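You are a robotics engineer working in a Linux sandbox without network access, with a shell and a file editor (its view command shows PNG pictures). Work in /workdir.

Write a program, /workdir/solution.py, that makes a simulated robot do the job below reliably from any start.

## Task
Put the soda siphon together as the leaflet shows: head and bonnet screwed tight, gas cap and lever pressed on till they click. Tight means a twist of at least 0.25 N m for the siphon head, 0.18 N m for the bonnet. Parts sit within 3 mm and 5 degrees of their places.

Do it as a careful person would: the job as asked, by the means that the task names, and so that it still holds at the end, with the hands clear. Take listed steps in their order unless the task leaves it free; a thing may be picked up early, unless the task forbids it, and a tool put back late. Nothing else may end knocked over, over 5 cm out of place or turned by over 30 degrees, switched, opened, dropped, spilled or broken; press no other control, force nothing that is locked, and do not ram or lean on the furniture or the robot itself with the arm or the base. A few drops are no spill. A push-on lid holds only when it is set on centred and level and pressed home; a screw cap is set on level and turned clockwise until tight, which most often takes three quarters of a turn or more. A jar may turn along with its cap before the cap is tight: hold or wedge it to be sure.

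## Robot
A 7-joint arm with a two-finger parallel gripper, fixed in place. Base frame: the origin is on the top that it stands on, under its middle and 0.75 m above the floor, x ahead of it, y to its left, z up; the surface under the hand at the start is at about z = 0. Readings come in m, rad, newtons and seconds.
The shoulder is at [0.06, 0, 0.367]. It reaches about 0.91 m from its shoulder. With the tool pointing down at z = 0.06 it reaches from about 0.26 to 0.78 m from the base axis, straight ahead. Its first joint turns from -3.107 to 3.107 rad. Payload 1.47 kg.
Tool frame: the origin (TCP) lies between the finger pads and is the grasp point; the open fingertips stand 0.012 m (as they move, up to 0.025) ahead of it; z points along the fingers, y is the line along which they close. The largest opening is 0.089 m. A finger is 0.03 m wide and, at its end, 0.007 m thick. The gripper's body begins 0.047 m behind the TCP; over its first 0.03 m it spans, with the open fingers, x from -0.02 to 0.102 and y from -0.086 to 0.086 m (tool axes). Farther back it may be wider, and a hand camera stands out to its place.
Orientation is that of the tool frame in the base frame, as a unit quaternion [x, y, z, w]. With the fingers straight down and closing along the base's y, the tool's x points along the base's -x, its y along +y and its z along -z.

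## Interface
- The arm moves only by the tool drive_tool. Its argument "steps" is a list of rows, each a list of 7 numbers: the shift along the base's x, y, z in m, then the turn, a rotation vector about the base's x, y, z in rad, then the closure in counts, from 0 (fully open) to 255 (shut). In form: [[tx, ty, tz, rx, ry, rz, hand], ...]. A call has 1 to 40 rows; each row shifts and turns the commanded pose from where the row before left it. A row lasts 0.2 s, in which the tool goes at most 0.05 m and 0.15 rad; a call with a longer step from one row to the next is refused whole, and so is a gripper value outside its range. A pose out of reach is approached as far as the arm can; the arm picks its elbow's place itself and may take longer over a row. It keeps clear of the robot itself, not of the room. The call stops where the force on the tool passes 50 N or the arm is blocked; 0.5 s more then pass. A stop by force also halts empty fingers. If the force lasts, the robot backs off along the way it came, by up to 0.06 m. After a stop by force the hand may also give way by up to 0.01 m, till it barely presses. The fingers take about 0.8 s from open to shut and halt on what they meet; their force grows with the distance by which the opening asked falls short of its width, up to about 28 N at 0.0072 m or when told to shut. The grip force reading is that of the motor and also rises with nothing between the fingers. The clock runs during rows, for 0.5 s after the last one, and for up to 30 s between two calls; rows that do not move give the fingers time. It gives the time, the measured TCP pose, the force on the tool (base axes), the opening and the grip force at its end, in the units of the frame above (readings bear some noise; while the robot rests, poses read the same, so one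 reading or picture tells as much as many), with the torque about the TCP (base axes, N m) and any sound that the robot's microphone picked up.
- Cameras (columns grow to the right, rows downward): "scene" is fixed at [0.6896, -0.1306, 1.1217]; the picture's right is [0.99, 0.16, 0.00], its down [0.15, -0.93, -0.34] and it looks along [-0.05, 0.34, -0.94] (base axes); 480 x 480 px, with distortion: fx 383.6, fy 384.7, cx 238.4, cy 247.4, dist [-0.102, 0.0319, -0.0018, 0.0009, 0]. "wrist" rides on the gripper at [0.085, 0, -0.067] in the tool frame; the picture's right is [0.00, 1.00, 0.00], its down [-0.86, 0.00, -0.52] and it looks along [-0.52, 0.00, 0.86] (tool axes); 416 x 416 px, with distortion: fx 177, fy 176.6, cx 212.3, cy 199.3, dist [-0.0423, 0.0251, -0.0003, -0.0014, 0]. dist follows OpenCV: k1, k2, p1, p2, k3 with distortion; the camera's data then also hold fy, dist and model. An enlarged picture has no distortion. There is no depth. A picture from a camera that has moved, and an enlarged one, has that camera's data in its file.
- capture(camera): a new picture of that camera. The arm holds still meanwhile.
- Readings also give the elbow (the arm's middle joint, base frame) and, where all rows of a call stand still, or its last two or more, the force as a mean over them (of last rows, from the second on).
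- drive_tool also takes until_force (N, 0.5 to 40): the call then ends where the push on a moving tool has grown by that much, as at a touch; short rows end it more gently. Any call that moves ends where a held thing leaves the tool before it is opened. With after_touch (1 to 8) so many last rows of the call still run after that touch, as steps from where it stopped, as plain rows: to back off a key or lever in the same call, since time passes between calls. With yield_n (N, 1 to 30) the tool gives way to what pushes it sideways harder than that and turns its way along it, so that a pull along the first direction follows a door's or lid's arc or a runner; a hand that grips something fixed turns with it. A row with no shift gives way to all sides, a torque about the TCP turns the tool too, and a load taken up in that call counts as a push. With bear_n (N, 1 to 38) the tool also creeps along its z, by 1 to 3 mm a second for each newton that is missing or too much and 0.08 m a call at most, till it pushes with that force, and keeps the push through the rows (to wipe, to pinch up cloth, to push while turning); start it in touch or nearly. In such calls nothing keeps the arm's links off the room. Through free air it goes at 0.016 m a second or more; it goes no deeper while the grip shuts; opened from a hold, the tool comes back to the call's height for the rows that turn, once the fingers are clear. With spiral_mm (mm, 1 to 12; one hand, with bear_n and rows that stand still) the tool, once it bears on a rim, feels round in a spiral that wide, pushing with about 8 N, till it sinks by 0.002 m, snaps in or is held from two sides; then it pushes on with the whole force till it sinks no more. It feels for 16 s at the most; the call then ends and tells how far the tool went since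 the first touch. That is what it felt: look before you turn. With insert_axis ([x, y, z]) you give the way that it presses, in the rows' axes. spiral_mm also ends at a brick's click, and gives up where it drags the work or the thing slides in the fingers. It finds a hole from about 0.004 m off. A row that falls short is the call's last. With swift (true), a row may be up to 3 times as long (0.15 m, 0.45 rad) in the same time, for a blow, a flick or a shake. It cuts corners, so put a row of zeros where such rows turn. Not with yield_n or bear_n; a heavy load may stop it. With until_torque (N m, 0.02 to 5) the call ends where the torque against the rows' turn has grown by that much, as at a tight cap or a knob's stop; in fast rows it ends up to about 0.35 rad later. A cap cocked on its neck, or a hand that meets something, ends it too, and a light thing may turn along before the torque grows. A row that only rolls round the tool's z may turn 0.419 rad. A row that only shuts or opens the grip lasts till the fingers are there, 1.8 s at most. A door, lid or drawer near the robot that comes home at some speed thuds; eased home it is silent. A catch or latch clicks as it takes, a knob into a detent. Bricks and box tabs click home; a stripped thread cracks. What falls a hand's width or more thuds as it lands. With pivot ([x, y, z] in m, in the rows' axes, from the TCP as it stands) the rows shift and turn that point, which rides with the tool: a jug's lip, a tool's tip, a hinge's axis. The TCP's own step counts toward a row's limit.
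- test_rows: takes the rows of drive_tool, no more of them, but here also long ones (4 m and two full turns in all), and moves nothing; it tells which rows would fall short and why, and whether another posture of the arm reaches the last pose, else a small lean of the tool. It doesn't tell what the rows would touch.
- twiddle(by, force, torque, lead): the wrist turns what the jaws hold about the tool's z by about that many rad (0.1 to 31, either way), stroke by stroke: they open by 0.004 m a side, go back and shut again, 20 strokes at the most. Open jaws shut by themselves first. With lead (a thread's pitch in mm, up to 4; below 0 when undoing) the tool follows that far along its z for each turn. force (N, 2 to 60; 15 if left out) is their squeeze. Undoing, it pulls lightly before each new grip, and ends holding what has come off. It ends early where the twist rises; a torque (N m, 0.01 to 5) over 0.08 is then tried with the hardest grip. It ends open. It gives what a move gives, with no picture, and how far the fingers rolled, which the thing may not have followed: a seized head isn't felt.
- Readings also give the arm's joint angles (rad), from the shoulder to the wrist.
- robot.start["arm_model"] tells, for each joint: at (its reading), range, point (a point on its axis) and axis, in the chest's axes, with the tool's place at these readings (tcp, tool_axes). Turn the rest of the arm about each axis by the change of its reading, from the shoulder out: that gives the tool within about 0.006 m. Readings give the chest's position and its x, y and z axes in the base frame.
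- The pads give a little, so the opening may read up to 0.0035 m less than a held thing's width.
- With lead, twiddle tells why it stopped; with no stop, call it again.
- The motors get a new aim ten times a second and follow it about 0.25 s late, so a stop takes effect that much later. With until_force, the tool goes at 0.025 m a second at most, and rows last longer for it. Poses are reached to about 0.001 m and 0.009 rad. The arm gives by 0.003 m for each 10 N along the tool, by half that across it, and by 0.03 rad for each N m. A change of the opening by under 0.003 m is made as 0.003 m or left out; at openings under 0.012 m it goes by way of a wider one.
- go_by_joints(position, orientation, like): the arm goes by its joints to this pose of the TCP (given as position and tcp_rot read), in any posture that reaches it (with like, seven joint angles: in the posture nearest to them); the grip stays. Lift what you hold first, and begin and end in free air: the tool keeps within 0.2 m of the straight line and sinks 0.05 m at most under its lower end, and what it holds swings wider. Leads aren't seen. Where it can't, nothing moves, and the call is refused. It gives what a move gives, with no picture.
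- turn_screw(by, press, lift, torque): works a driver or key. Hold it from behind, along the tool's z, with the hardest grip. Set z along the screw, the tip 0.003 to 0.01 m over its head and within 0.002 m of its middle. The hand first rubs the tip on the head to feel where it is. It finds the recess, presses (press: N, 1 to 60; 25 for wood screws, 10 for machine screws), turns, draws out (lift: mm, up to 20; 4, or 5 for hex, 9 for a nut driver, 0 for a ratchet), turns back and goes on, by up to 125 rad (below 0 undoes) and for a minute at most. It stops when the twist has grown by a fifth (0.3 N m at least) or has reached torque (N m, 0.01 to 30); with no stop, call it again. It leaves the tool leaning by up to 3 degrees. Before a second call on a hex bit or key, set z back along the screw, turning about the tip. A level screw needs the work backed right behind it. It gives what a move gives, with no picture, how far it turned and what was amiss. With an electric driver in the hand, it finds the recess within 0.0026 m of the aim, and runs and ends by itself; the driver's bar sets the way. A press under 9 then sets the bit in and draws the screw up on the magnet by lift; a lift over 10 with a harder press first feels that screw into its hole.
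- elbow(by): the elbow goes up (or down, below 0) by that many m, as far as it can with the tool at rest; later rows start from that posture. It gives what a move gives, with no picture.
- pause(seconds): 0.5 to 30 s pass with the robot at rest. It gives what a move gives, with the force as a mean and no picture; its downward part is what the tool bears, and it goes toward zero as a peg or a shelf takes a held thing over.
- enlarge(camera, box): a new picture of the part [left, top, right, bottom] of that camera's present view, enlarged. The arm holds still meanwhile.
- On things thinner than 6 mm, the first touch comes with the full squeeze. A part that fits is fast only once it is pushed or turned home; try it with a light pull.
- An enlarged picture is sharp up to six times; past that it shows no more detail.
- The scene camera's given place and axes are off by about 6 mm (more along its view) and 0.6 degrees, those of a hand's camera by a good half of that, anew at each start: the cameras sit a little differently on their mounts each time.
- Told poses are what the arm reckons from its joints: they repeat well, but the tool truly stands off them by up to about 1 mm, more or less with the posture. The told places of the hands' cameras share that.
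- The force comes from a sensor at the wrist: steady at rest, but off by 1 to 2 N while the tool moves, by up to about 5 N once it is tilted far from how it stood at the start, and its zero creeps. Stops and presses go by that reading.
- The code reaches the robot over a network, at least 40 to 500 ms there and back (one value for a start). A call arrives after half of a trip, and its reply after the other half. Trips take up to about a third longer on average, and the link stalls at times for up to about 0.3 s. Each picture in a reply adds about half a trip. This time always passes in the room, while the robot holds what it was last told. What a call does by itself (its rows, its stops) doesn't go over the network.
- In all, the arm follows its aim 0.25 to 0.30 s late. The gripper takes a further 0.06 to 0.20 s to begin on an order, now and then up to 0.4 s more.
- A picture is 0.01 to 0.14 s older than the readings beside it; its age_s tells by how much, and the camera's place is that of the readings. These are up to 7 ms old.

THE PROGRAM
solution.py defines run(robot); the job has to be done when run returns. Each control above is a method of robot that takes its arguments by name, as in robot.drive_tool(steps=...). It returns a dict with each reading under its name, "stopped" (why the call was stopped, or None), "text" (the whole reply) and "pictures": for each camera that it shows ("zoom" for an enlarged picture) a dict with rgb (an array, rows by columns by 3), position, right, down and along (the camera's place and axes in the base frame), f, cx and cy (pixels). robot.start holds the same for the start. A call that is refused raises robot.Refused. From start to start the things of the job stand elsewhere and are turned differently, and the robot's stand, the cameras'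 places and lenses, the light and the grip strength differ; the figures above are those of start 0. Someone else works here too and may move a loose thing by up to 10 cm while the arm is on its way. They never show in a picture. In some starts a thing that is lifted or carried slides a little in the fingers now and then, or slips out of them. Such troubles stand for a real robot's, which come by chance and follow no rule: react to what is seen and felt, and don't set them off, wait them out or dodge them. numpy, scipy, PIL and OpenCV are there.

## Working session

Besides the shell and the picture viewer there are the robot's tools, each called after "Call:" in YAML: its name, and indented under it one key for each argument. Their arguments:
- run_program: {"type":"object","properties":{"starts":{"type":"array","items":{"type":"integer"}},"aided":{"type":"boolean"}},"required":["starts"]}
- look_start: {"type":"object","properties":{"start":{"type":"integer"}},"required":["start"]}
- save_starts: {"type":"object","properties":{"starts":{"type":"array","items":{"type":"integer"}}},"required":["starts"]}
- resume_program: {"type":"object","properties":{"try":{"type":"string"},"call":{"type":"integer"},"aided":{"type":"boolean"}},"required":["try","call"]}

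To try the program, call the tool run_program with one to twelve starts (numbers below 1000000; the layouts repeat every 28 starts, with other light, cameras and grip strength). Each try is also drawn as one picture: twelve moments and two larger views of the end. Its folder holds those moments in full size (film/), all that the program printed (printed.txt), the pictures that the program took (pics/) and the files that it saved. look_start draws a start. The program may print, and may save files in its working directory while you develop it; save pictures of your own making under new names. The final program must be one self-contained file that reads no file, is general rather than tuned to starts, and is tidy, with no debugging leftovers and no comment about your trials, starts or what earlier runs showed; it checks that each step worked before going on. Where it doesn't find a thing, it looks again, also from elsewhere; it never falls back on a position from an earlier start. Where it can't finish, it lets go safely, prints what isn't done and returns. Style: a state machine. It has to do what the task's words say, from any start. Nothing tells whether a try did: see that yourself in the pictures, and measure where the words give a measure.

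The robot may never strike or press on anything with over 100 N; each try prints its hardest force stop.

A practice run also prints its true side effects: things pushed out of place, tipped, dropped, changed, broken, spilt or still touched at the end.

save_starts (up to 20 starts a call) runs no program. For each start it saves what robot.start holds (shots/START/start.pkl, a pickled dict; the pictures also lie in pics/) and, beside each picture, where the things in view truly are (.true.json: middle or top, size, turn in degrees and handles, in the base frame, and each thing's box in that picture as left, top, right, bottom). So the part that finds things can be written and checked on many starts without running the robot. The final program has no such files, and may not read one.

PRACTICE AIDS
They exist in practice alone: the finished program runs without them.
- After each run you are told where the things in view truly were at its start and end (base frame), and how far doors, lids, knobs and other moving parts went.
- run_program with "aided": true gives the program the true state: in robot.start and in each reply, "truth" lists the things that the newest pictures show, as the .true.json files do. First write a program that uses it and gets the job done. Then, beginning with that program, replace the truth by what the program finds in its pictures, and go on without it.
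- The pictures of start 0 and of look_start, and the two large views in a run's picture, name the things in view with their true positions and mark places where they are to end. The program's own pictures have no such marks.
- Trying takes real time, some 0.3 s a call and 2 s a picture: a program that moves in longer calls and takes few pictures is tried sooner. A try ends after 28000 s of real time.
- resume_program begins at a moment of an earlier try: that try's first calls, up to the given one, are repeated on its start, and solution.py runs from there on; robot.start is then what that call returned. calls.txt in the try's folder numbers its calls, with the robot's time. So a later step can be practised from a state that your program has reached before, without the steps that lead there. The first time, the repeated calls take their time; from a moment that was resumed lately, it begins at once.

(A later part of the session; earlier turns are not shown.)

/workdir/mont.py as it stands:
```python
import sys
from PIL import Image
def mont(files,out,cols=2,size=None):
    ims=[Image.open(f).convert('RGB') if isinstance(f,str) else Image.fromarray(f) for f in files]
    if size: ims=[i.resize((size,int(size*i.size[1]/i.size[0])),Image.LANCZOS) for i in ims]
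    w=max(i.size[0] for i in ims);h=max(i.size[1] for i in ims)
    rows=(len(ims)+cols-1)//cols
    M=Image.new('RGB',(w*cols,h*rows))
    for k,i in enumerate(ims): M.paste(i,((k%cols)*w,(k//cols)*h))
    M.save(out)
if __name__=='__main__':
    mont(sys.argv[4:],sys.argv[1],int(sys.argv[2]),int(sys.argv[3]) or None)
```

```bash
cd /workdir && cat src/e_plan.py src/z_dev.py
```

```text
# ----------------------------------------------------------------------------- planning grips

GAP = 0.011     # by which the fingers are opened wider than a part, before and after a grip


@dataclass
class Move:
    """A grip (the tool's pose in the part's frame) and the pose to which it takes the part."""
    grip: np.ndarray
    width: float
    goal: np.ndarray
    final: bool


def pad_places(hold, pitch, girth):
    """Places (x, z) for the middle of the fingertips' end on a hold, each with a cost.

    The steps take in the places where a corner just clears the table under a lying part and
    under a standing one. The cost grows as less of the hold lies well inside the pads.
    """
    sin, cos = np.sin(pitch), np.cos(pitch)
    heights = np.arange(hold.low + 0.5, hold.high)
    for x, z in product((1.8 + 16 * abs(cos) - girth) % 3 + np.arange(-21, 16, 3),
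                        (1.8 + 16 * sin - hold.low) % 3 + np.arange(hold.low - 18, hold.high + 16, 3)):
        aside, along = np.meshgrid(np.array([-2, 0, 2]) - x, heights - z)
        across, depth = aside * cos - along * sin, aside * sin + along * cos
        on_pad = (np.abs(across) < 15.3) & (depth > 0.7) & (depth < 30)
        if on_pad.all() if hold.facings else (on_pad.sum(axis=0) >= (2, 4, 2)).all():
            yield x, z, (ramp(on_pad.sum() / 3, 14, 0) + 0.02 * abs(across[on_pad].mean())
                         + 0.04 * abs(depth[on_pad].mean() - 8) ** 0.5)


@lru_cache(maxsize=None)
class Grips:
    """The ways to hold a part; the straight grips from above come first and cost least."""

    def __init__(self, part):
        def rolls(degrees):
            return np.array([turn(UP * np.radians(angle)) for angle in degrees])

        def tool(hold, x, z, pitch):
            return (shift(np.array([x, 0, z]) * MM) @ turn(Y * (np.pi + pitch))
                    @ shift(-UP * fingertip(2 * hold.radius * MM)))

        main = part.holds[0]
        straight = rolls(range(0, 360, 10 if part.round else 180)) @ tool(main, 0, part.grip, 0)
        entries = [(straight, main, 0, -1)]
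        for hold, pitch in product(part.holds, np.radians(range(0, 166, 15))):
            bases = shift(X * hold.x * MM) @ rolls(hold.facings or range(0, 360, 15))
            for (x, z, cost), flip in product(pad_places(hold, pitch, part.girth), rolls((0, 180))):
                entries.append((bases @ tool(hold, x, z, pitch) @ flip, hold, pitch + 1e-3, cost))
        self.poses = np.concatenate([entry[0] for entry in entries])
        self.widths, self.pitches, self.costs = np.concatenate(
            [[(2 * hold.radius * MM, pitch, cost)] * len(poses) for poses, hold, pitch, cost in entries]).T


def gripping(width):
    return Hand(round(width / MM), round((width + GAP) / MM))


class Planner:
    """Finds how to take one part to its place, by way of a free spot of the table if need be."""
    PATIENCE = 5000

    def __init__(self, part, table, chain, extra=()):
        self.part, self.chain, self.grips = part, chain, Grips(part)
        self.space = Space([*table.prisms(without=part), *extra])
        self.spots = table.free_spots(chain.shoulder)
        self.upright = [down for down in part.rests if down[2] == -1]

    def resting_places(self, rests):
        return [self.part.resting(down, yaw, spot) for spot in self.spots for down in rests
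                for yaw in np.arange(12) * np.pi / 6]

    def rough_costs(self, pose, chosen):
        """Cost of some of the grips on the part in this pose; infinite if plainly impossible."""
        tools, costs = pose @ self.grips.poses[chosen], np.full(len(chosen), np.inf)
        tilts, strains = np.arccos(np.clip(-tools[:, 2, 2], -1, 1)), self.chain.strain(tools)
        possible = ((tilts < np.where(tools[:, 2, 3] < 0.1, 1.4, 1.6))
                    & (strains < 0.99) & (strains > 0.25))
        for width in np.unique(self.grips.widths[chosen]):
            some = np.flatnonzero(possible & (self.grips.widths[chosen] == width))
            hand, rotations = gripping(width), tools[some, :3, :3].transpose(0, 2, 1)
            tips, knobs = (points @ rotations + tools[some, None, :3, 3]
                           for points in (hand.tips, hand.knobs))
            clear = (self.space.tight.clearance(tips) > 1.2 * MM) & (self.space.body.clearance(knobs) > 6 * MM)
            cost = (0.4 * tilts[some] ** 2 + ramp(tilts[some], 1.1, 1.6)
                    + 0.5 * (self.space.roomy.clearance(tips) < MM)
                    + 1.5 * ramp(strains[some], 0.92, 1) + ramp(strains[some], 0.45, 0.25))
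            costs[some] = np.where(clear, cost, np.inf)
        return costs

    def room_for(self, pose, grip, width):
        """Whether the hand can come down on the part in this pose, shut, and leave again."""
        tool, points = pose @ grip, placed(inverse(grip), self.part.surface)
        opened = round((width + GAP) / MM)
        return (self.space.admits(tool, gripping(width))
                and not Hand(round(width / MM) + 4, opened).contains(points)
                and not any(Hand(opened, opened).contains(points - tool[2, :3] * lift)
                            for lift in (0.005, 0.01, 0.02, 0.035)))

    def in_reach(self, pose, grip, width):
        tool = pose @ grip
        bulk = np.concatenate([opened_from(width).whole, placed(inverse(grip), self.part.corners)])
        return self.chain.descends(raised(self.space.hover(tool, bulk), 0.035), tool, self.space)

    def moves(self, pose, goals, final, steepest=np.pi):
        """Feasible moves from the pose to one of the goals, the cheapest first."""
        chosen = np.flatnonzero(self.grips.pitches <= steepest)
        costs = self.grips.costs[chosen] + self.rough_costs(pose, chosen)
        chosen, costs = chosen[np.isfinite(costs)], costs[np.isfinite(costs)]
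        totals = np.array([costs + self.rough_costs(goal, chosen) for goal in goals])
        takes, reached, patience = {}, {}, self.PATIENCE

        def workable(place, where, index):
            grip, width = self.grips.poses[index], self.grips.widths[index]
            key = where, np.round(grip[:3, :3], 2).tobytes()
            if reached.get(key) is False or not self.room_for(place, grip, width):
                return False
            reached[key] = self.in_reach(place, grip, width)
            return reached[key]

        for option in np.argsort(totals, axis=None)[:np.isfinite(totals).sum()]:
            where, index = option // len(chosen), chosen[option % len(chosen)]
            if index not in takes:
                takes[index] = workable(pose, -1, index)
            if takes[index]:
                if workable(goals[where], where, index):
                    yield Move(self.grips.poses[index], self.grips.widths[index], goals[where], final)
                patience -= 1
                if patience == 0:
                    return

    def fetch(self, pose):
        """A move that brings the part to a free spot, or None."""
        places = self.resting_places(self.upright if lean(pose) < 0.3 else self.part.rests)
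        return next(self.moves(pose, places, False), None)

    def plan(self, pose, goals, steepest, detours=2):
        """The first move on the shortest way from the pose to one of the goals, or None."""
        for move in self.moves(pose, goals, True, steepest):
            return move
        for detour, rests in enumerate([self.upright, self.part.rests][:detours]):
            tried = []
            for move in self.moves(pose, self.resting_places(rests), False) if rests else ():
                if not any(move.goal is other for other in tried):
                    tried.append(move.goal)
                    if self.plan(move.goal, goals, steepest, detour):
                        return move
                    if len(tried) == 20:
                        break
        return None


# ============================================================ development hooks (not in the final file)
import pickle as _pickle, time as _time
np.set_printoptions(precision=1, suppress=True, linewidth=170)
_truth, _log, _out, _print = {}, [], [], print
def print(*a, **k):
    _out.append(' '.join(map(str, a)))
    if _OFFLINE: _print(*a)
_OFFLINE = False
def _true(part):
    t = _truth.get(part.name)
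    if t is None: return None
    c=np.array(t['centre']); yaw=np.radians(t['yaw']+90)
    if part is HEAD and t['tilt']>45:
        ax=level(np.radians(t['yaw']-90)); Xd=-np.cross(UP,ax)*np.cos(.19)+UP*np.sin(.19)
        R=np.array([Xd,np.cross(ax,Xd),ax]).T; return frame(R,c-R@[-.01,0,.027])
    R=turn(UP*yaw)
    if t['tilt']>45: R=R@turn(Y*np.radians(-t['tilt']))
    off={'siphon head':[-.01,0,.027],'soda lever':[.018,0,.0205]}.get(part.name,[0,0,part.middle[2]])
    return frame(R[:3,:3],c-R[:3,:3]@off)
def _cmp(part, pose):
    tp = _true(part)
    if tp is None or pose is None: return ''
    d = (placed(pose, part.middle) - placed(tp, part.middle)) * 1000
    s = f'err {d} lean {np.degrees(lean(pose)):.1f}/{_truth[part.name]["tilt"]}'
    if not part.round: s += f' yaw {np.degrees(turn_between(tp, pose)[2]):.1f}'
    return s
class _Proxy:
    def __init__(s, robot): s.r, s.start, s.Refused, s.n, s.t = robot, robot.start, robot.Refused, 0, 0
    def __getattr__(s, name):
        def call(**k):
            try: r = getattr(s.r, name)(**k)
            except s.Refused as e:
                _log.append((name, k, ('refused', str(e)))); s.n += 1; print(f'      refused {name} {e}'); raise
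            s.n += 1; s.t = r.get('time', s.t)
            for t in r.get('truth', []) or []: _truth[t['name']] = t
            _log.append((name, k, {**r, 'pictures': {c: {a: b for a, b in p.items() if a != 'rgb'} for c, p in r.get('pictures', {}).items()}}))
            if r.get('heard'): print(f'      heard {r["heard"]} at call {s.n}')
            return r
        return call
_fit, _recognise, _fits = fit, recognise, []
def fit(thing, guess, views, *a, **k):
    r = _fit(thing, guess, views, *a, **k); _fits.append((thing, guess, r)); return r
def recognise(thing, *a):
    r = _recognise(thing, *a); _fits.append((thing, None, (r[1], r[0]))); return r
def _wrap(cls, name, after):
    f = getattr(cls, name)
    def g(self, *a, **k):
        _fits.clear(); r = None
        try: r = f(self, *a, **k); return r
        finally:
            try: after(self, r, *a)
            except Exception as e: print('dev', name, repr(e))
    setattr(cls, name, g)
def _state(name):
    f = getattr(Job, name)
    def g(self):
        print(f'[{self.arm.robot.n} t={self.arm.robot.t:.0f}] {name} {self.part.name}', flush=True)
        return f(self)
    setattr(Job, name, g)
def _tilt(p): return round(np.degrees(np.pi - lean(p)))
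def _last(j, what):
    if _fits:
        th, guess, (pose, sup) = _fits[-1]
        print(f'    {what} sup {sup:.2f}', '' if guess is None else f'moved {(placed(pose, th.middle) - placed(guess, th.middle)) * 1000}', _cmp(th, pose))
def _regard(j, r):
    th, guess, _ = _fits[0]; pose = j.carried
    print(f'    held sups {[round(float(f[2][1]), 2) for f in _fits]} open {j.arm.opening * 1000:.1f} moved {(placed(pose, th.middle) - placed(guess, th.middle)) * 1000} before: {_cmp(th, guess)} after: {_cmp(th, pose)}')
def _check(j, r):
    for th, guess, (pose, sup) in [max((f for f in _fits if f[0] is t), key=lambda f: f[2][1]) for t in {f[0]: 0 for f in _fits}]: print(f'    check {th.name} sup {sup:.2f} moved {(placed(pose, th.middle) - placed(guess, th.middle)) * 1000} yaw {np.degrees(turn_between(guess, pose)[2]):.1f}', _cmp(th, pose))
def _survey(j, r):
    print('    ' + ' | '.join(f'{p.name} ' + (f'{placed(j.table.parts[p], p.middle)[:2] * 1000} ' + (f'e{flat_distance(placed(j.table.parts[p], p.middle), placed(_true(p), p.middle)) * 1000:.0f}' if p.name in _truth else '') if p in j.table.parts else 'NONE') for p in (s.part for s in j.todo)))
_wrap(Job, 'survey', _survey)
_wrap(Job, 'prepare', lambda j, r: print('    bore', j.bore * 1000, _truth.get('siphon bottle', {}).get('centre'), 'mount', j.arm.eye.mount_error * 1000, 'early', [p.name for p in j.early]))
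_wrap(Job, 'locate', lambda j, r: _last(j, 'located'))
_wrap(Job, 'last_look', lambda j, r, *a: _last(j, 'pre-grasp'))
_wrap(Job, 'regard', _regard)
_wrap(Job, 'check', _check)
_wrap(Job, 'plan', lambda j, r: j.move and print(f'    tilt {_tilt(j.table.parts[j.part] @ j.move.grip)}>{_tilt(j.move.goal @ j.move.grip)} width {j.move.width * 1000:.1f} final {j.move.final} goal {j.move.goal[:3, 3] * 1000}'))
_wrap(Job, 'take', lambda j, r, *a: print(f'    grip {j.arm.opening * 1000:.1f} {j.arm.state["grip_force"]} F {j.arm.force}'))
_JOB = []
def _z(): j = _JOB[0]; return '' if j.held is None else f'part z {j.carried[2, 3] * 1000:.1f}'
_glide, _drive = Arm.glide, Arm.drive
def _g(self, goal, pace=0.04, **o):
    r = _glide(self, goal, pace, **o)
    if o and (r or pace == .002): print(f'    touch {bool(r)} {_z()} tool {self.pose[:3, 3] * 1000} F {self.force}')
    return r
Arm.glide = _g
_wrap(Arm, 'bear', lambda a, r, *x: x[0] and print(f'    bear F {a.force} {_z()} open {a.opening * 1000:.1f}'))
_wrap(Arm, 'roll', lambda a, r, *x: x[0] > 0 and print(f'    roll {x[0]:.2f} q7 {a.joints[6]} {_z()} F {a.force} T {a.state["ft_torque"]} {(r or "")[:60]}'))
for _s in State:
    if _s is not State.STOP: _state(_s.name.lower())
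def run(robot):
    proxy = _Proxy(robot); job = Job(proxy); _JOB.append(job); t0 = _time.process_time()
    try: job.run()
    finally:
        print(f'calls {proxy.n} t={proxy.t:.0f} cpu {_time.process_time() - t0:.0f}')
        if not _OFFLINE:
            _pickle.dump((robot.start, _log), open('log.pkl', 'wb')); open('dev.txt', 'w').write('\n'.join(_out) + '\n')
            _print('\n'.join(l[:110] for l in _out if l[0] not in ' ['))
```

```bash
cd /workdir && cat src/f_job.py
```

```text
# ----------------------------------------------------------------------------- the job

class State(Enum):
    FIND_BOTTLE = auto()
    SURVEY = auto()
    PREPARE = auto()
    LOCATE = auto()
    PLAN = auto()
    PICK = auto()
    SET_DOWN = auto()
    PLACE = auto()
    TAMP = auto()
    SCREW = auto()
    PRESS = auto()
    LET_GO = auto()
    CHECK = auto()
    RECOVER = auto()
    STOP = auto()


@dataclass
class Thread:
    push: float     # N with which the part is held on its thread
    twist: float    # N m at which the turning ends
    hop: float      # mm by which the open fingers rise over the part's arms to turn back


@dataclass
class Step:
    """One picture of the leaflet. Heights are those of the part's underside, in millimetres."""
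    part: Thing
    base: Thing         # what it is centred on
    seat: float         # where it sits in the end
    rim: float          # where it can first meet something
    started: float      # below this it has found its way on
    deepest: float      # it is lowered no farther
    force: float        # N with which it is set on
    finish: State = State.LET_GO
    offset: float = 0   # from the axis, along the head's gas arm
    inside: bool = False
    thread: Thread = None


STEPS = (
    Step(RISER, BORE, 21, 171, 24.5, 16, 3, inside=True),
    Step(SEAL, RISER, 174, 187, 189, 172, 2.5, State.TAMP),
    Step(HEAD, BORE, 154.8, 187, 167, 157, 3, State.SCREW, thread=Thread(5, 0.40, 44)),
    Step(SPRING, HEAD, 191, 209, 200, 197, 2.5, inside=True),
    Step(PIN, SPRING, 199, 213, 202.5, 196, 2.5, inside=True),
    Step(BONNET, HEAD, 199, 219, 206.5, 198, 7, State.SCREW, thread=Thread(9, 0.28, 1)),
    Step(CAP, HEAD, 181, 191.5, 185.5, 179, 6, State.PRESS, offset=38),
    Step(LEVER, HEAD, 216, 226, 220.5, 214, 9, State.PRESS),
)
NUDGES = [np.zeros(3)] + [level(side * 2 * np.pi / sides) * radius * MM
                          for radius, sides in ((1.3, 6), (2.6, 9)) for side in range(sides)]
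TILES = [(left, 70, left + 160, 230) for left in (0, 128, 256)]
ANYWHERE = [(np.array([(-0.4, -1), (1.2, -1), (1.2, 1), (-0.4, 1)]), UNKNOWN_HEIGHT)]
HARDEST_PUSH = 45
TRIES = 6


class Job:
    """The state machine: each state is the method of its name and returns the next state."""

    def __init__(self, robot):
        self.arm, self.refused = Arm(robot), robot.Refused
        self.table, self.bore, self.neck_views = None, None, []
        self.todo = list(STEPS)
        self.early = None       # parts to fetch before the siphon stands in their way
        self.installed = {}     # poses of the parts on the siphon
        self.doubted = []       # parts, and spots at which they turned out not to be
        self.move = None
        self.held = None        # pose of the part in the tool frame
        self.fast = False       # whether the part has been felt to be home
        self.setbacks, self.resume = 0, None

    def run(self):
        state = State.FIND_BOTTLE
        while state is not State.STOP:
            try:
                state = getattr(self, state.name.lower())()
            except (Setback, self.refused) as trouble:
                print(f"{self.part.name}, {state.name}: {trouble}")
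                self.setbacks, self.resume = self.setbacks + 1, getattr(trouble, "then", None)
                state = State.RECOVER if self.setbacks < TRIES + 4 else State.STOP
        if self.todo:
            print("Not done:", ", ".join(step.part.name for step in self.todo))
        else:
            print("The siphon is put together.")

    # -- what is known

    @property
    def step(self):
        return self.todo[0]

    @property
    def part(self):
        return self.early[0] if self.early else self.step.part

    @property
    def carried(self):
        return self.arm.pose @ self.held

    def space(self, without=None):
        return Space(self.table.prisms(without) if self.table else ANYWHERE)

    def seat(self):
        """The pose in which the step's part is to end."""
        step = self.step
        base = self.installed.get(step.base, shift(self.bore))
        return at_height(base @ shift(X * step.offset * MM), step.seat * MM)

    def install(self, part, pose):
        """Notes a part as standing straight on its seat, under its gripped section."""
        seat = next(step.seat for step in STEPS if step.part is part) * MM
        pose = shift(placed(pose, UP * part.grip * MM)) @ turn(UP * heading(pose[:3, 0]))
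        self.installed[part] = self.table.parts[part] = at_height(pose, seat)

    def close_ups(self, point, radius, height, count=2):
        return self.arm.look_round(point, height, count, self.space(), self.space(without=self.part),
                                   lambda: [self.arm.close_up(point, radius)])

    def sweep(self, point):
        return self.arm.look_round(point, 0.42, 4, self.space(), Space([]),
                                   lambda: [self.arm.picture(tile) for tile in TILES])

    # -- finding things

    def find_bottle(self):
        arm, overviews = self.arm, []
        side = np.copysign(0.5 + 0.25 * (self.setbacks % 3), arm.pose[1, 3])
        for azimuth in np.linspace(side, -side, 2 + self.setbacks):
            position = arm.chain.shoulder * (1, 1, 0) + 0.32 * level(azimuth) + 0.45 * UP
            arm.travel(looking(position, 0.6 * azimuth, 0.2), self.space())
            overviews.append(arm.picture((58, 10, 358, 310)))
        arm.eye.learn_tint(overviews)
        for spot in bottle_spots(overviews):
            self.neck_views = self.close_ups(spot, 0.04, 0.42, 4)
            self.bore = calibrate(arm.eye, self.neck_views, spot)
            if self.bore is not None:
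                return State.SURVEY
        raise Setback("the bottle is not to be seen", State.FIND_BOTTLE)

    def survey(self):
        """Maps the table; for a part that does not show, looks again from other places."""
        parts = [step.part for step in self.todo if step.part not in self.installed]
        views = self.sweep(self.bore)
        self.table = Table(views, self.bore)
        self.table.parts.update(self.installed)
        self.table.search(parts, views, self.doubted)
        stations = [spot for part, spot in self.doubted if part is self.part][-1:]
        stations += [self.bore + 0.25 * level(self.setbacks + side * np.pi / 2) for side in range(4)]
        for station in stations:
            if self.part not in self.table.parts:
                self.table.search(parts, self.sweep(station), self.doubted)
        if self.part not in self.table.parts:
            raise Setback("it is not to be seen", State.SURVEY)
        return State.PREPARE if self.early is None else State.LOCATE

    def prepare(self):
        """Refines the camera's mounting from close by and sees which parts have to go first."""
        arm, table = self.arm, self.table
        views = self.neck_views + self.close_ups(self.bore, 0.035, 0.23, 4)
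        bore = calibrate(arm.eye, views, self.bore)
        if bore is None:
            raise Setback("the views of the bottle's neck do not agree", State.FIND_BOTTLE)
        self.bore, self.early = bore, []
        siphon = prisms_of(SIPHON.pieces, at_height(shift(bore), 0))
        for part in (SPRING, PIN, BONNET, CAP, LEVER):
            if (part in table.parts
                    and not Planner(part, table, arm.chain, siphon).fetch(table.parts[part])
                    and Planner(part, table, arm.chain).fetch(table.parts[part])):
                self.early.append(part)
        return State.LOCATE

    def locate(self):
        """Measures the part's pose from two opposite sides."""
        part, table = self.part, self.table
        if part not in table.parts:
            return State.SURVEY
        guess = table.parts[part]
        spot, radius = showing(part, guess)
        views = self.close_ups(spot, radius + 0.012, 0.2 + spot[2] / 2)
        if racked(part, guess):
            pose, score = racked_riser(guess, views)
        else:
            score, pose = recognise(part, views, table.below(spot), 0.012)
        if score < 0.35:
            self.doubted.append((part, spot))
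            raise Setback("it is not where it was seen", State.SURVEY)
        table.parts[part] = pose
        return State.PLAN

    # -- handling a part

    def plan(self):
        part, step = self.part, self.step
        pose, planner = self.table.parts[part], Planner(part, self.table, self.arm.chain)
        if self.early:
            self.move = planner.fetch(pose)
        elif part in self.installed:
            self.move = next(planner.moves(pose, [pose], True, 0), None)
        else:
            seat = at_height(self.seat(), max(step.deepest, step.seat) * MM)
            yaws = [0] if part is LEVER else np.arange(12) * np.pi / 6
            self.move = planner.plan(pose, [seat @ turn(UP * yaw) for yaw in yaws],
                                     np.pi / 2 + 0.01 if step.inside else 0)
        if self.move is None:
            self.early = self.early[1:]
            raise Setback("there is no way to take it", None if part in self.installed else State.SURVEY)
        return State.PICK

    def pick(self):
        arm, part, move, space = self.arm, self.part, self.move, self.space()
        pose = self.table.parts[part]
        arm.travel(space.hover(pose @ move.grip, opened_from(move.width).whole), space)
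        if part in self.installed:
            self.take(pose)
            return State.SCREW if self.step.thread else State.PRESS
        self.last_look(pose)
        self.take(pose)
        return State.PLACE if move.final else State.SET_DOWN

    def last_look(self, pose):
        """Makes sure from above the part that it has not been moved meanwhile."""
        arm, part = self.arm, self.part
        spot, radius = showing(part, pose)
        if arm.awkwardness(arm.pose, spot, self.space(without=part)) < 0.8:
            seen, support = fit(part, pose, [arm.close_up(spot, radius)],
                                (3 * MM, 3 * MM, 0.3 * MM, 0.005, 0.005, 0.1), 3 * MM,
                                POST_HEIGHT if racked(part, pose) else -1)
            if support < 0.3 or flat_distance(placed(seen, part.middle), spot) > 4 * MM:
                raise Setback("it has been moved")

    def take(self, pose, gap=GAP):
        """Comes straight down and grips the part, which is at this pose."""
        arm, width, tool = self.arm, self.move.width, pose @ self.move.grip
        arm.jaws(width + gap)
        arm.settle(at_height(tool, arm.pose[2, 3]))
        arm.go(tool, 0.005, until_force=5)
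        arm.settle(tool)
        arm.tare()
        arm.jaws(max(width - self.part.squeeze * MM, 0))
        arm.news = ""
        if not self.holding() or arm.opening > width + 3 * MM:
            raise Setback(f"the fingers shut to {arm.opening / MM:.1f} mm")
        held = inverse(arm.pose) @ pose
        self.held = shift(Y * (inverse(self.move.grip) - held)[1, 3]) @ held

    def holding(self):
        """Whether something keeps the fingers apart; the soft seal hardly does."""
        arm = self.arm
        return "left the tool" not in arm.news and (
            self.part is SEAL or arm.opening > (arm.asked + self.move.width) / 2 - 0.3 * MM)

    def carry(self, goal):
        """Brings the part over the goal and sees how it sits in the fingers by then."""
        arm, space = self.arm, self.space(without=self.part)
        load = placed(self.held, self.part.corners)
        arm.go(space.hover(arm.pose, arm.bulk(load)), 0.02)
        arm.travel(space.hover(goal @ inverse(self.held), arm.bulk(load)), space, load)
        if not self.holding():
            raise Setback("it has slipped out of the fingers")
        self.regard()

    def regard(self):
        """Corrects the part's pose in the hand; it can only slide and swing between the pads."""
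        arm, part, guess = self.arm, self.part, self.carried
        view = arm.close_up(placed(guess, part.middle), 1.2 * part.size + 0.008)
        across = arm.pose[:3, 1]
        along = level(heading(across) - np.pi / 2)
        doubt = (0.4 * MM, 0.2 * MM, 0.7 * MM, 0.002, 0.04 if part is RISER else 0.006,
                 0.002 if part.round or lean(guess) > 0.3 else 0.1)
        sightings = []
        for slide in (0, 3, 6, 9):
            pose, support = fit(part, raised(guess, -slide * MM), [view], doubt, 2 * MM,
                                axes=np.array([along, across, np.cross(along, across)]).T,
                                centre=placed(arm.pose, UP * 0.02))
            sightings.append((support - 0.12 * (slide > 0), pose))
        support, pose = max(sightings, key=first)
        if support > 0.4:
            self.held = inverse(arm.pose) @ pose

    def set_down(self):
        """Sets the part on a spot of the table, from where it can be taken anew."""
        arm, part, goal = self.arm, self.part, self.move.goal
        self.carry(goal)
        tool = goal @ inverse(self.held)
        if not arm.glide(raised(tool, 6 * MM), 0.005, until_force=4):
            arm.settle(raised(tool, 6 * MM))
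            arm.glide(raised(tool, -6 * MM), 0.002, until_force=2.5)
        if goal is not self.table.parts[part]:
            self.table.parts[part], self.early = goal, self.early[1:]
        self.release()
        return State.LOCATE

    def release(self):
        self.held = None
        self.arm.jaws(self.move.width + GAP)
        self.arm.withdraw(self.space())

    def place(self):
        """Lowers the part into its place; where it lands on a rim, feels for the way nearby."""
        arm, step, goal = self.arm, self.step, self.move.goal
        if step.thread:
            goal = goal @ turn(UP * (arm.chain.solve(goal @ self.move.grip)[6] + TWIST_LIMIT))
        self.carry(goal)
        gripped = placed(self.held, UP * step.part.grip * MM)
        for nudge in NUDGES:
            over, down = (at_height(shift(nudge) @ goal, height * MM) @ inverse(self.held)
                          for height in (step.rim + 4, step.deepest))
            arm.glide(over, 0.005, until_force=step.force + 2)
            arm.settle(over, gripped, 0.4 * MM)
            arm.tare()
            arm.glide(at_height(arm.pose, down[2, 3]), 0.002, until_force=step.force)
            if not self.holding():
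                raise Setback("it has slipped out of the fingers")
            if self.carried[2, 3] < step.started * MM:
                self.install(step.part, self.carried)
                self.fast = step.finish is State.LET_GO
                return step.finish
        raise Setback("it does not go on")

    # -- bringing a part home

    def tamp(self):
        """Lets the seal spring back to round, then pushes it down with the fingertips."""
        arm, top = self.arm, (self.step.seat + 8) * MM + fingertip(0.017)
        self.held = None
        arm.jaws(self.move.width + GAP)
        over = at_height(frame(arm.pose[:3, :3], self.seat()[:3, 3]), top + 0.02)
        arm.go(at_height(arm.pose, over[2, 3]), 0.01)
        arm.jaws(0.017)
        arm.settle(over)
        arm.glide(at_height(arm.pose, top - 6 * MM), 0.002, until_force=5)
        self.fast = abs(arm.pose[2, 3] - top) < 3 * MM
        self.release()
        return State.CHECK

    def screw(self):
        """Turns clockwise, stroke by stroke, until a fresh push meets the twist at once."""
        arm, thread = self.arm, self.step.thread
        for _ in range(14):
            start, pivot = arm.joints[6], (self.carried - arm.pose)[:3, 3] * (1, 1, 0)
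            stopped = arm.roll(max(TWIST_LIMIT - start, 0), 0.05, pivot=pivot.tolist(),
                               bear_n=thread.push, until_torque=thread.twist)
            if "torque" not in str(stopped):
                self.regrip()
            elif arm.joints[6] - start < 0.4:
                self.fast = True
                return State.LET_GO
        raise Setback("it does not get tight")

    def regrip(self):
        """Takes a new grip, turned back as far as the part's shape and the wrist allow."""
        arm, part, twist = self.arm, self.part, self.arm.joints[6]
        back = twist + TWIST_LIMIT if part.round else np.pi * (twist > 0.2)
        pose = at_height(self.seat(), self.carried[2, 3]) @ turn(
            UP * (heading(self.carried[:3, 0]) - heading(self.seat()[:3, 0]) + back))
        self.install(part, self.carried)
        self.held = None
        arm.jaws(self.move.width + 2 * GAP)
        arm.go(raised(arm.pose, self.step.thread.hop * MM))
        arm.roll(-back, 0.4)
        self.take(pose, 2 * GAP)

    def press(self):
        """Pushes harder and harder, along a line that does not tip the bottle, until it clicks."""
        arm, slant = self.arm, self.seat()[:3, 0] * self.step.offset / 250
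        for _ in range(25):
            arm.bear(HARDEST_PUSH + 1, slant)
            self.fast = self.fast or "snap" in arm.news or "click" in arm.news
            if (self.fast or arm.force[2] > HARDEST_PUSH
                    or self.carried[2, 3] < (self.step.seat - 4) * MM):
                break
        for _ in range(12):
            if arm.force[2] > 2:
                arm.bear(0, slant)
        return State.LET_GO

    def let_go(self):
        self.install(self.part, self.carried)
        self.release()
        return State.CHECK

    def check(self):
        """Sees from two sides whether the part sits in its place."""
        step, part, installed = self.step, self.part, self.installed
        views = self.close_ups(placed(installed[part], UP * part.grip * MM),
                               0.075 if HEAD in installed else 0.035, 0.27)
        if HEAD in installed and part is not HEAD:
            self.install(HEAD, seated(HEAD, installed[HEAD], views)[0])
        pose, support = seated(part, installed[part], views, step.rim * MM if step.inside else -1)
        if support < 0.3:
            del installed[part], self.table.parts[part]
            raise Setback("it is not in its place", State.SURVEY)
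        self.install(part, pose)
        off = at_height(installed[part], pose[2, 3])[:3, 3] - self.seat()[:3, 3]
        if not self.fast or np.linalg.norm(off) > 2.7 * MM:
            if step.finish not in (State.SCREW, State.PRESS):
                self.table.parts[part] = at_height(installed.pop(part), pose[2, 3])
            raise Setback(f"it is not home; off by {np.round(off / MM, 1)} mm", State.PLAN)
        self.todo.pop(0)
        self.setbacks, self.doubted = 0, []
        return State.LOCATE if self.todo else State.STOP

    def recover(self):
        """Puts back what the hand holds, gets clear, and begins the step anew or gives up."""
        arm, part = self.arm, self.part
        if self.held is not None and part not in self.installed:
            if not self.holding():
                self.resume = State.SURVEY
            elif self.setbacks < TRIES + 2:
                self.move.goal = self.table.parts[part]
                return State.SET_DOWN
            else:
                arm.glide(at_height(arm.pose, 0), 0.005, until_force=3)
        if arm.asked < WIDEST:
            self.release()
        if self.setbacks >= TRIES:
            return State.STOP
        if self.resume:
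            return self.resume
        if self.early is None:
            return State.FIND_BOTTLE
        return State.CHECK if part in self.installed else State.LOCATE


def run(robot):
    Job(robot).run()
```

```bash
cd /workdir; ls; cat lg.py tr.py pc.py sl.py
```

```text
__pycache__
build.sh
c1.py
c2.py
c3.py
c4.py
e1.py
e10.py
e11.py
e12.py
e13.py
e14.py
e15.py
e2.py
e3.py
e4.py
e5.py
e6.py
e7.py
e8.py
e9.py
g1.py
g2.py
geo.py
lg.py
mont.py
off.py
pc.py
pics
pm.py
runs
shots
sl.py
solution.py
src
start0
t1.py
t10.py
t10.sh
t11.py
t12.py
t13.py
t14.py
t2.py
t3.py
t4.py
t5.py
t6.py
t7.py
t7.sh
t8.py
t9.py
tr.py
v
xlib.py
import pickle,sys,numpy as np
from scipy.spatial.transform import Rotation as R
np.set_printoptions(precision=1,suppress=True,linewidth=200)
st,L=pickle.load(open(f'runs/{sys.argv[1]}/log.pkl','rb'))
for i in range(int(sys.argv[2])-1,min(int(sys.argv[3]),len(L))):
    n,a,r=L[i]
    if isinstance(r,tuple): print(i+1,n,r); continue
    s=''
    if n=='drive_tool':
        S=np.array(a['steps']); s=f"{len(S)}x {S[:,:3].sum(0)*1000} r{np.degrees(S[:,3:6].sum(0))} h{S[-1,6]:.0f} "+' '.join(f'{k}={v}' for k,v in a.items() if k not in('steps','pivot'))
    if 'position' in r:
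        m=R.from_quat(r['tcp_rot']).as_matrix()
        print(i+1,f"t{r['time']:.1f}",n[:5],s,'->',np.array(r['position'])*1000,'z',m[:,2]*100,'F',np.array(r['contact_force']),'op',round(r['opening']*1000,1),'g',r['grip_force'],(str(r.get('stopped'))[:50] if r.get('stopped') else ''),r.get('heard') or '', ('q '+str(np.round(r['joint angles'],2).tolist()) if len(sys.argv)>4 else ''))
    else: print(i+1,n)
import pickle,sys
st,L=pickle.load(open(f'runs/{sys.argv[1]}/log.pkl','rb'))
last=None
for i,(n,a,r) in enumerate(L):
    if not isinstance(r,tuple) and n=='enlarge' and int(sys.argv[2])<=i+1<=int(sys.argv[3]):
        o=[(t['name'][-6:],[round(c*1000) for c in t['centre']],t['yaw'],t['tilt']) for t in r['truth'] if any(k in t['name'] for k in sys.argv[4:])]
        if o!=last and o: print(i+1,o); last=o
# pc.py RUN cols size call call ... -> v/a.png
import pickle,glob,sys
from mont import mont
st,L=pickle.load(open(f'runs/{sys.argv[1]}/log.pkl','rb'))
fs=sorted(glob.glob(f'runs/{sys.argv[1]}/pics/*zoom.png'),key=lambda f:int(f.split('/')[-1].split('_')[0]))
en=[i+1 for i,l in enumerate(L) if l[0]=='enlarge']
sel=[]
for a in sys.argv[4:]:
    lo,hi=(a.split('-')*2)[:2]; sel+=[(e,f) for e,f in zip(en,fs) if int(lo)<=e<=int(hi)]
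print([e for e,f in sel],len(en),len(fs)); mont([f for e,f in sel],'v/a.png',int(sys.argv[2]),int(sys.argv[3]))
import re,sys,glob
n=0
for f in sorted(sum((glob.glob(f'runs/{a}_start*/dev.txt') for a in sys.argv[1:]),[])):
    cur=''
    for l in open(f):
        if l[0]=='[': cur=l.strip()
        m=re.match(r'\s+held sups (.*) open.*before: err \[(.*?)\] lean [\d.]+/(\d+).*after: err \[(.*?)\]',l)
        if m:
            n+=1; b=[abs(float(x)) for x in m[2].split()]; a=[abs(float(x)) for x in m[4].split()]; t=int(m[3])
            if max(b)>2.3 or max(a)>2.3 or (t not in(0,1,89,90,91,179,180)): print(f[5:16],cur,l.strip()[5:190])
        if 'left the tool' in l or 'slipped' in l: print(f[5:16],'DROP',cur)
print(n)
```

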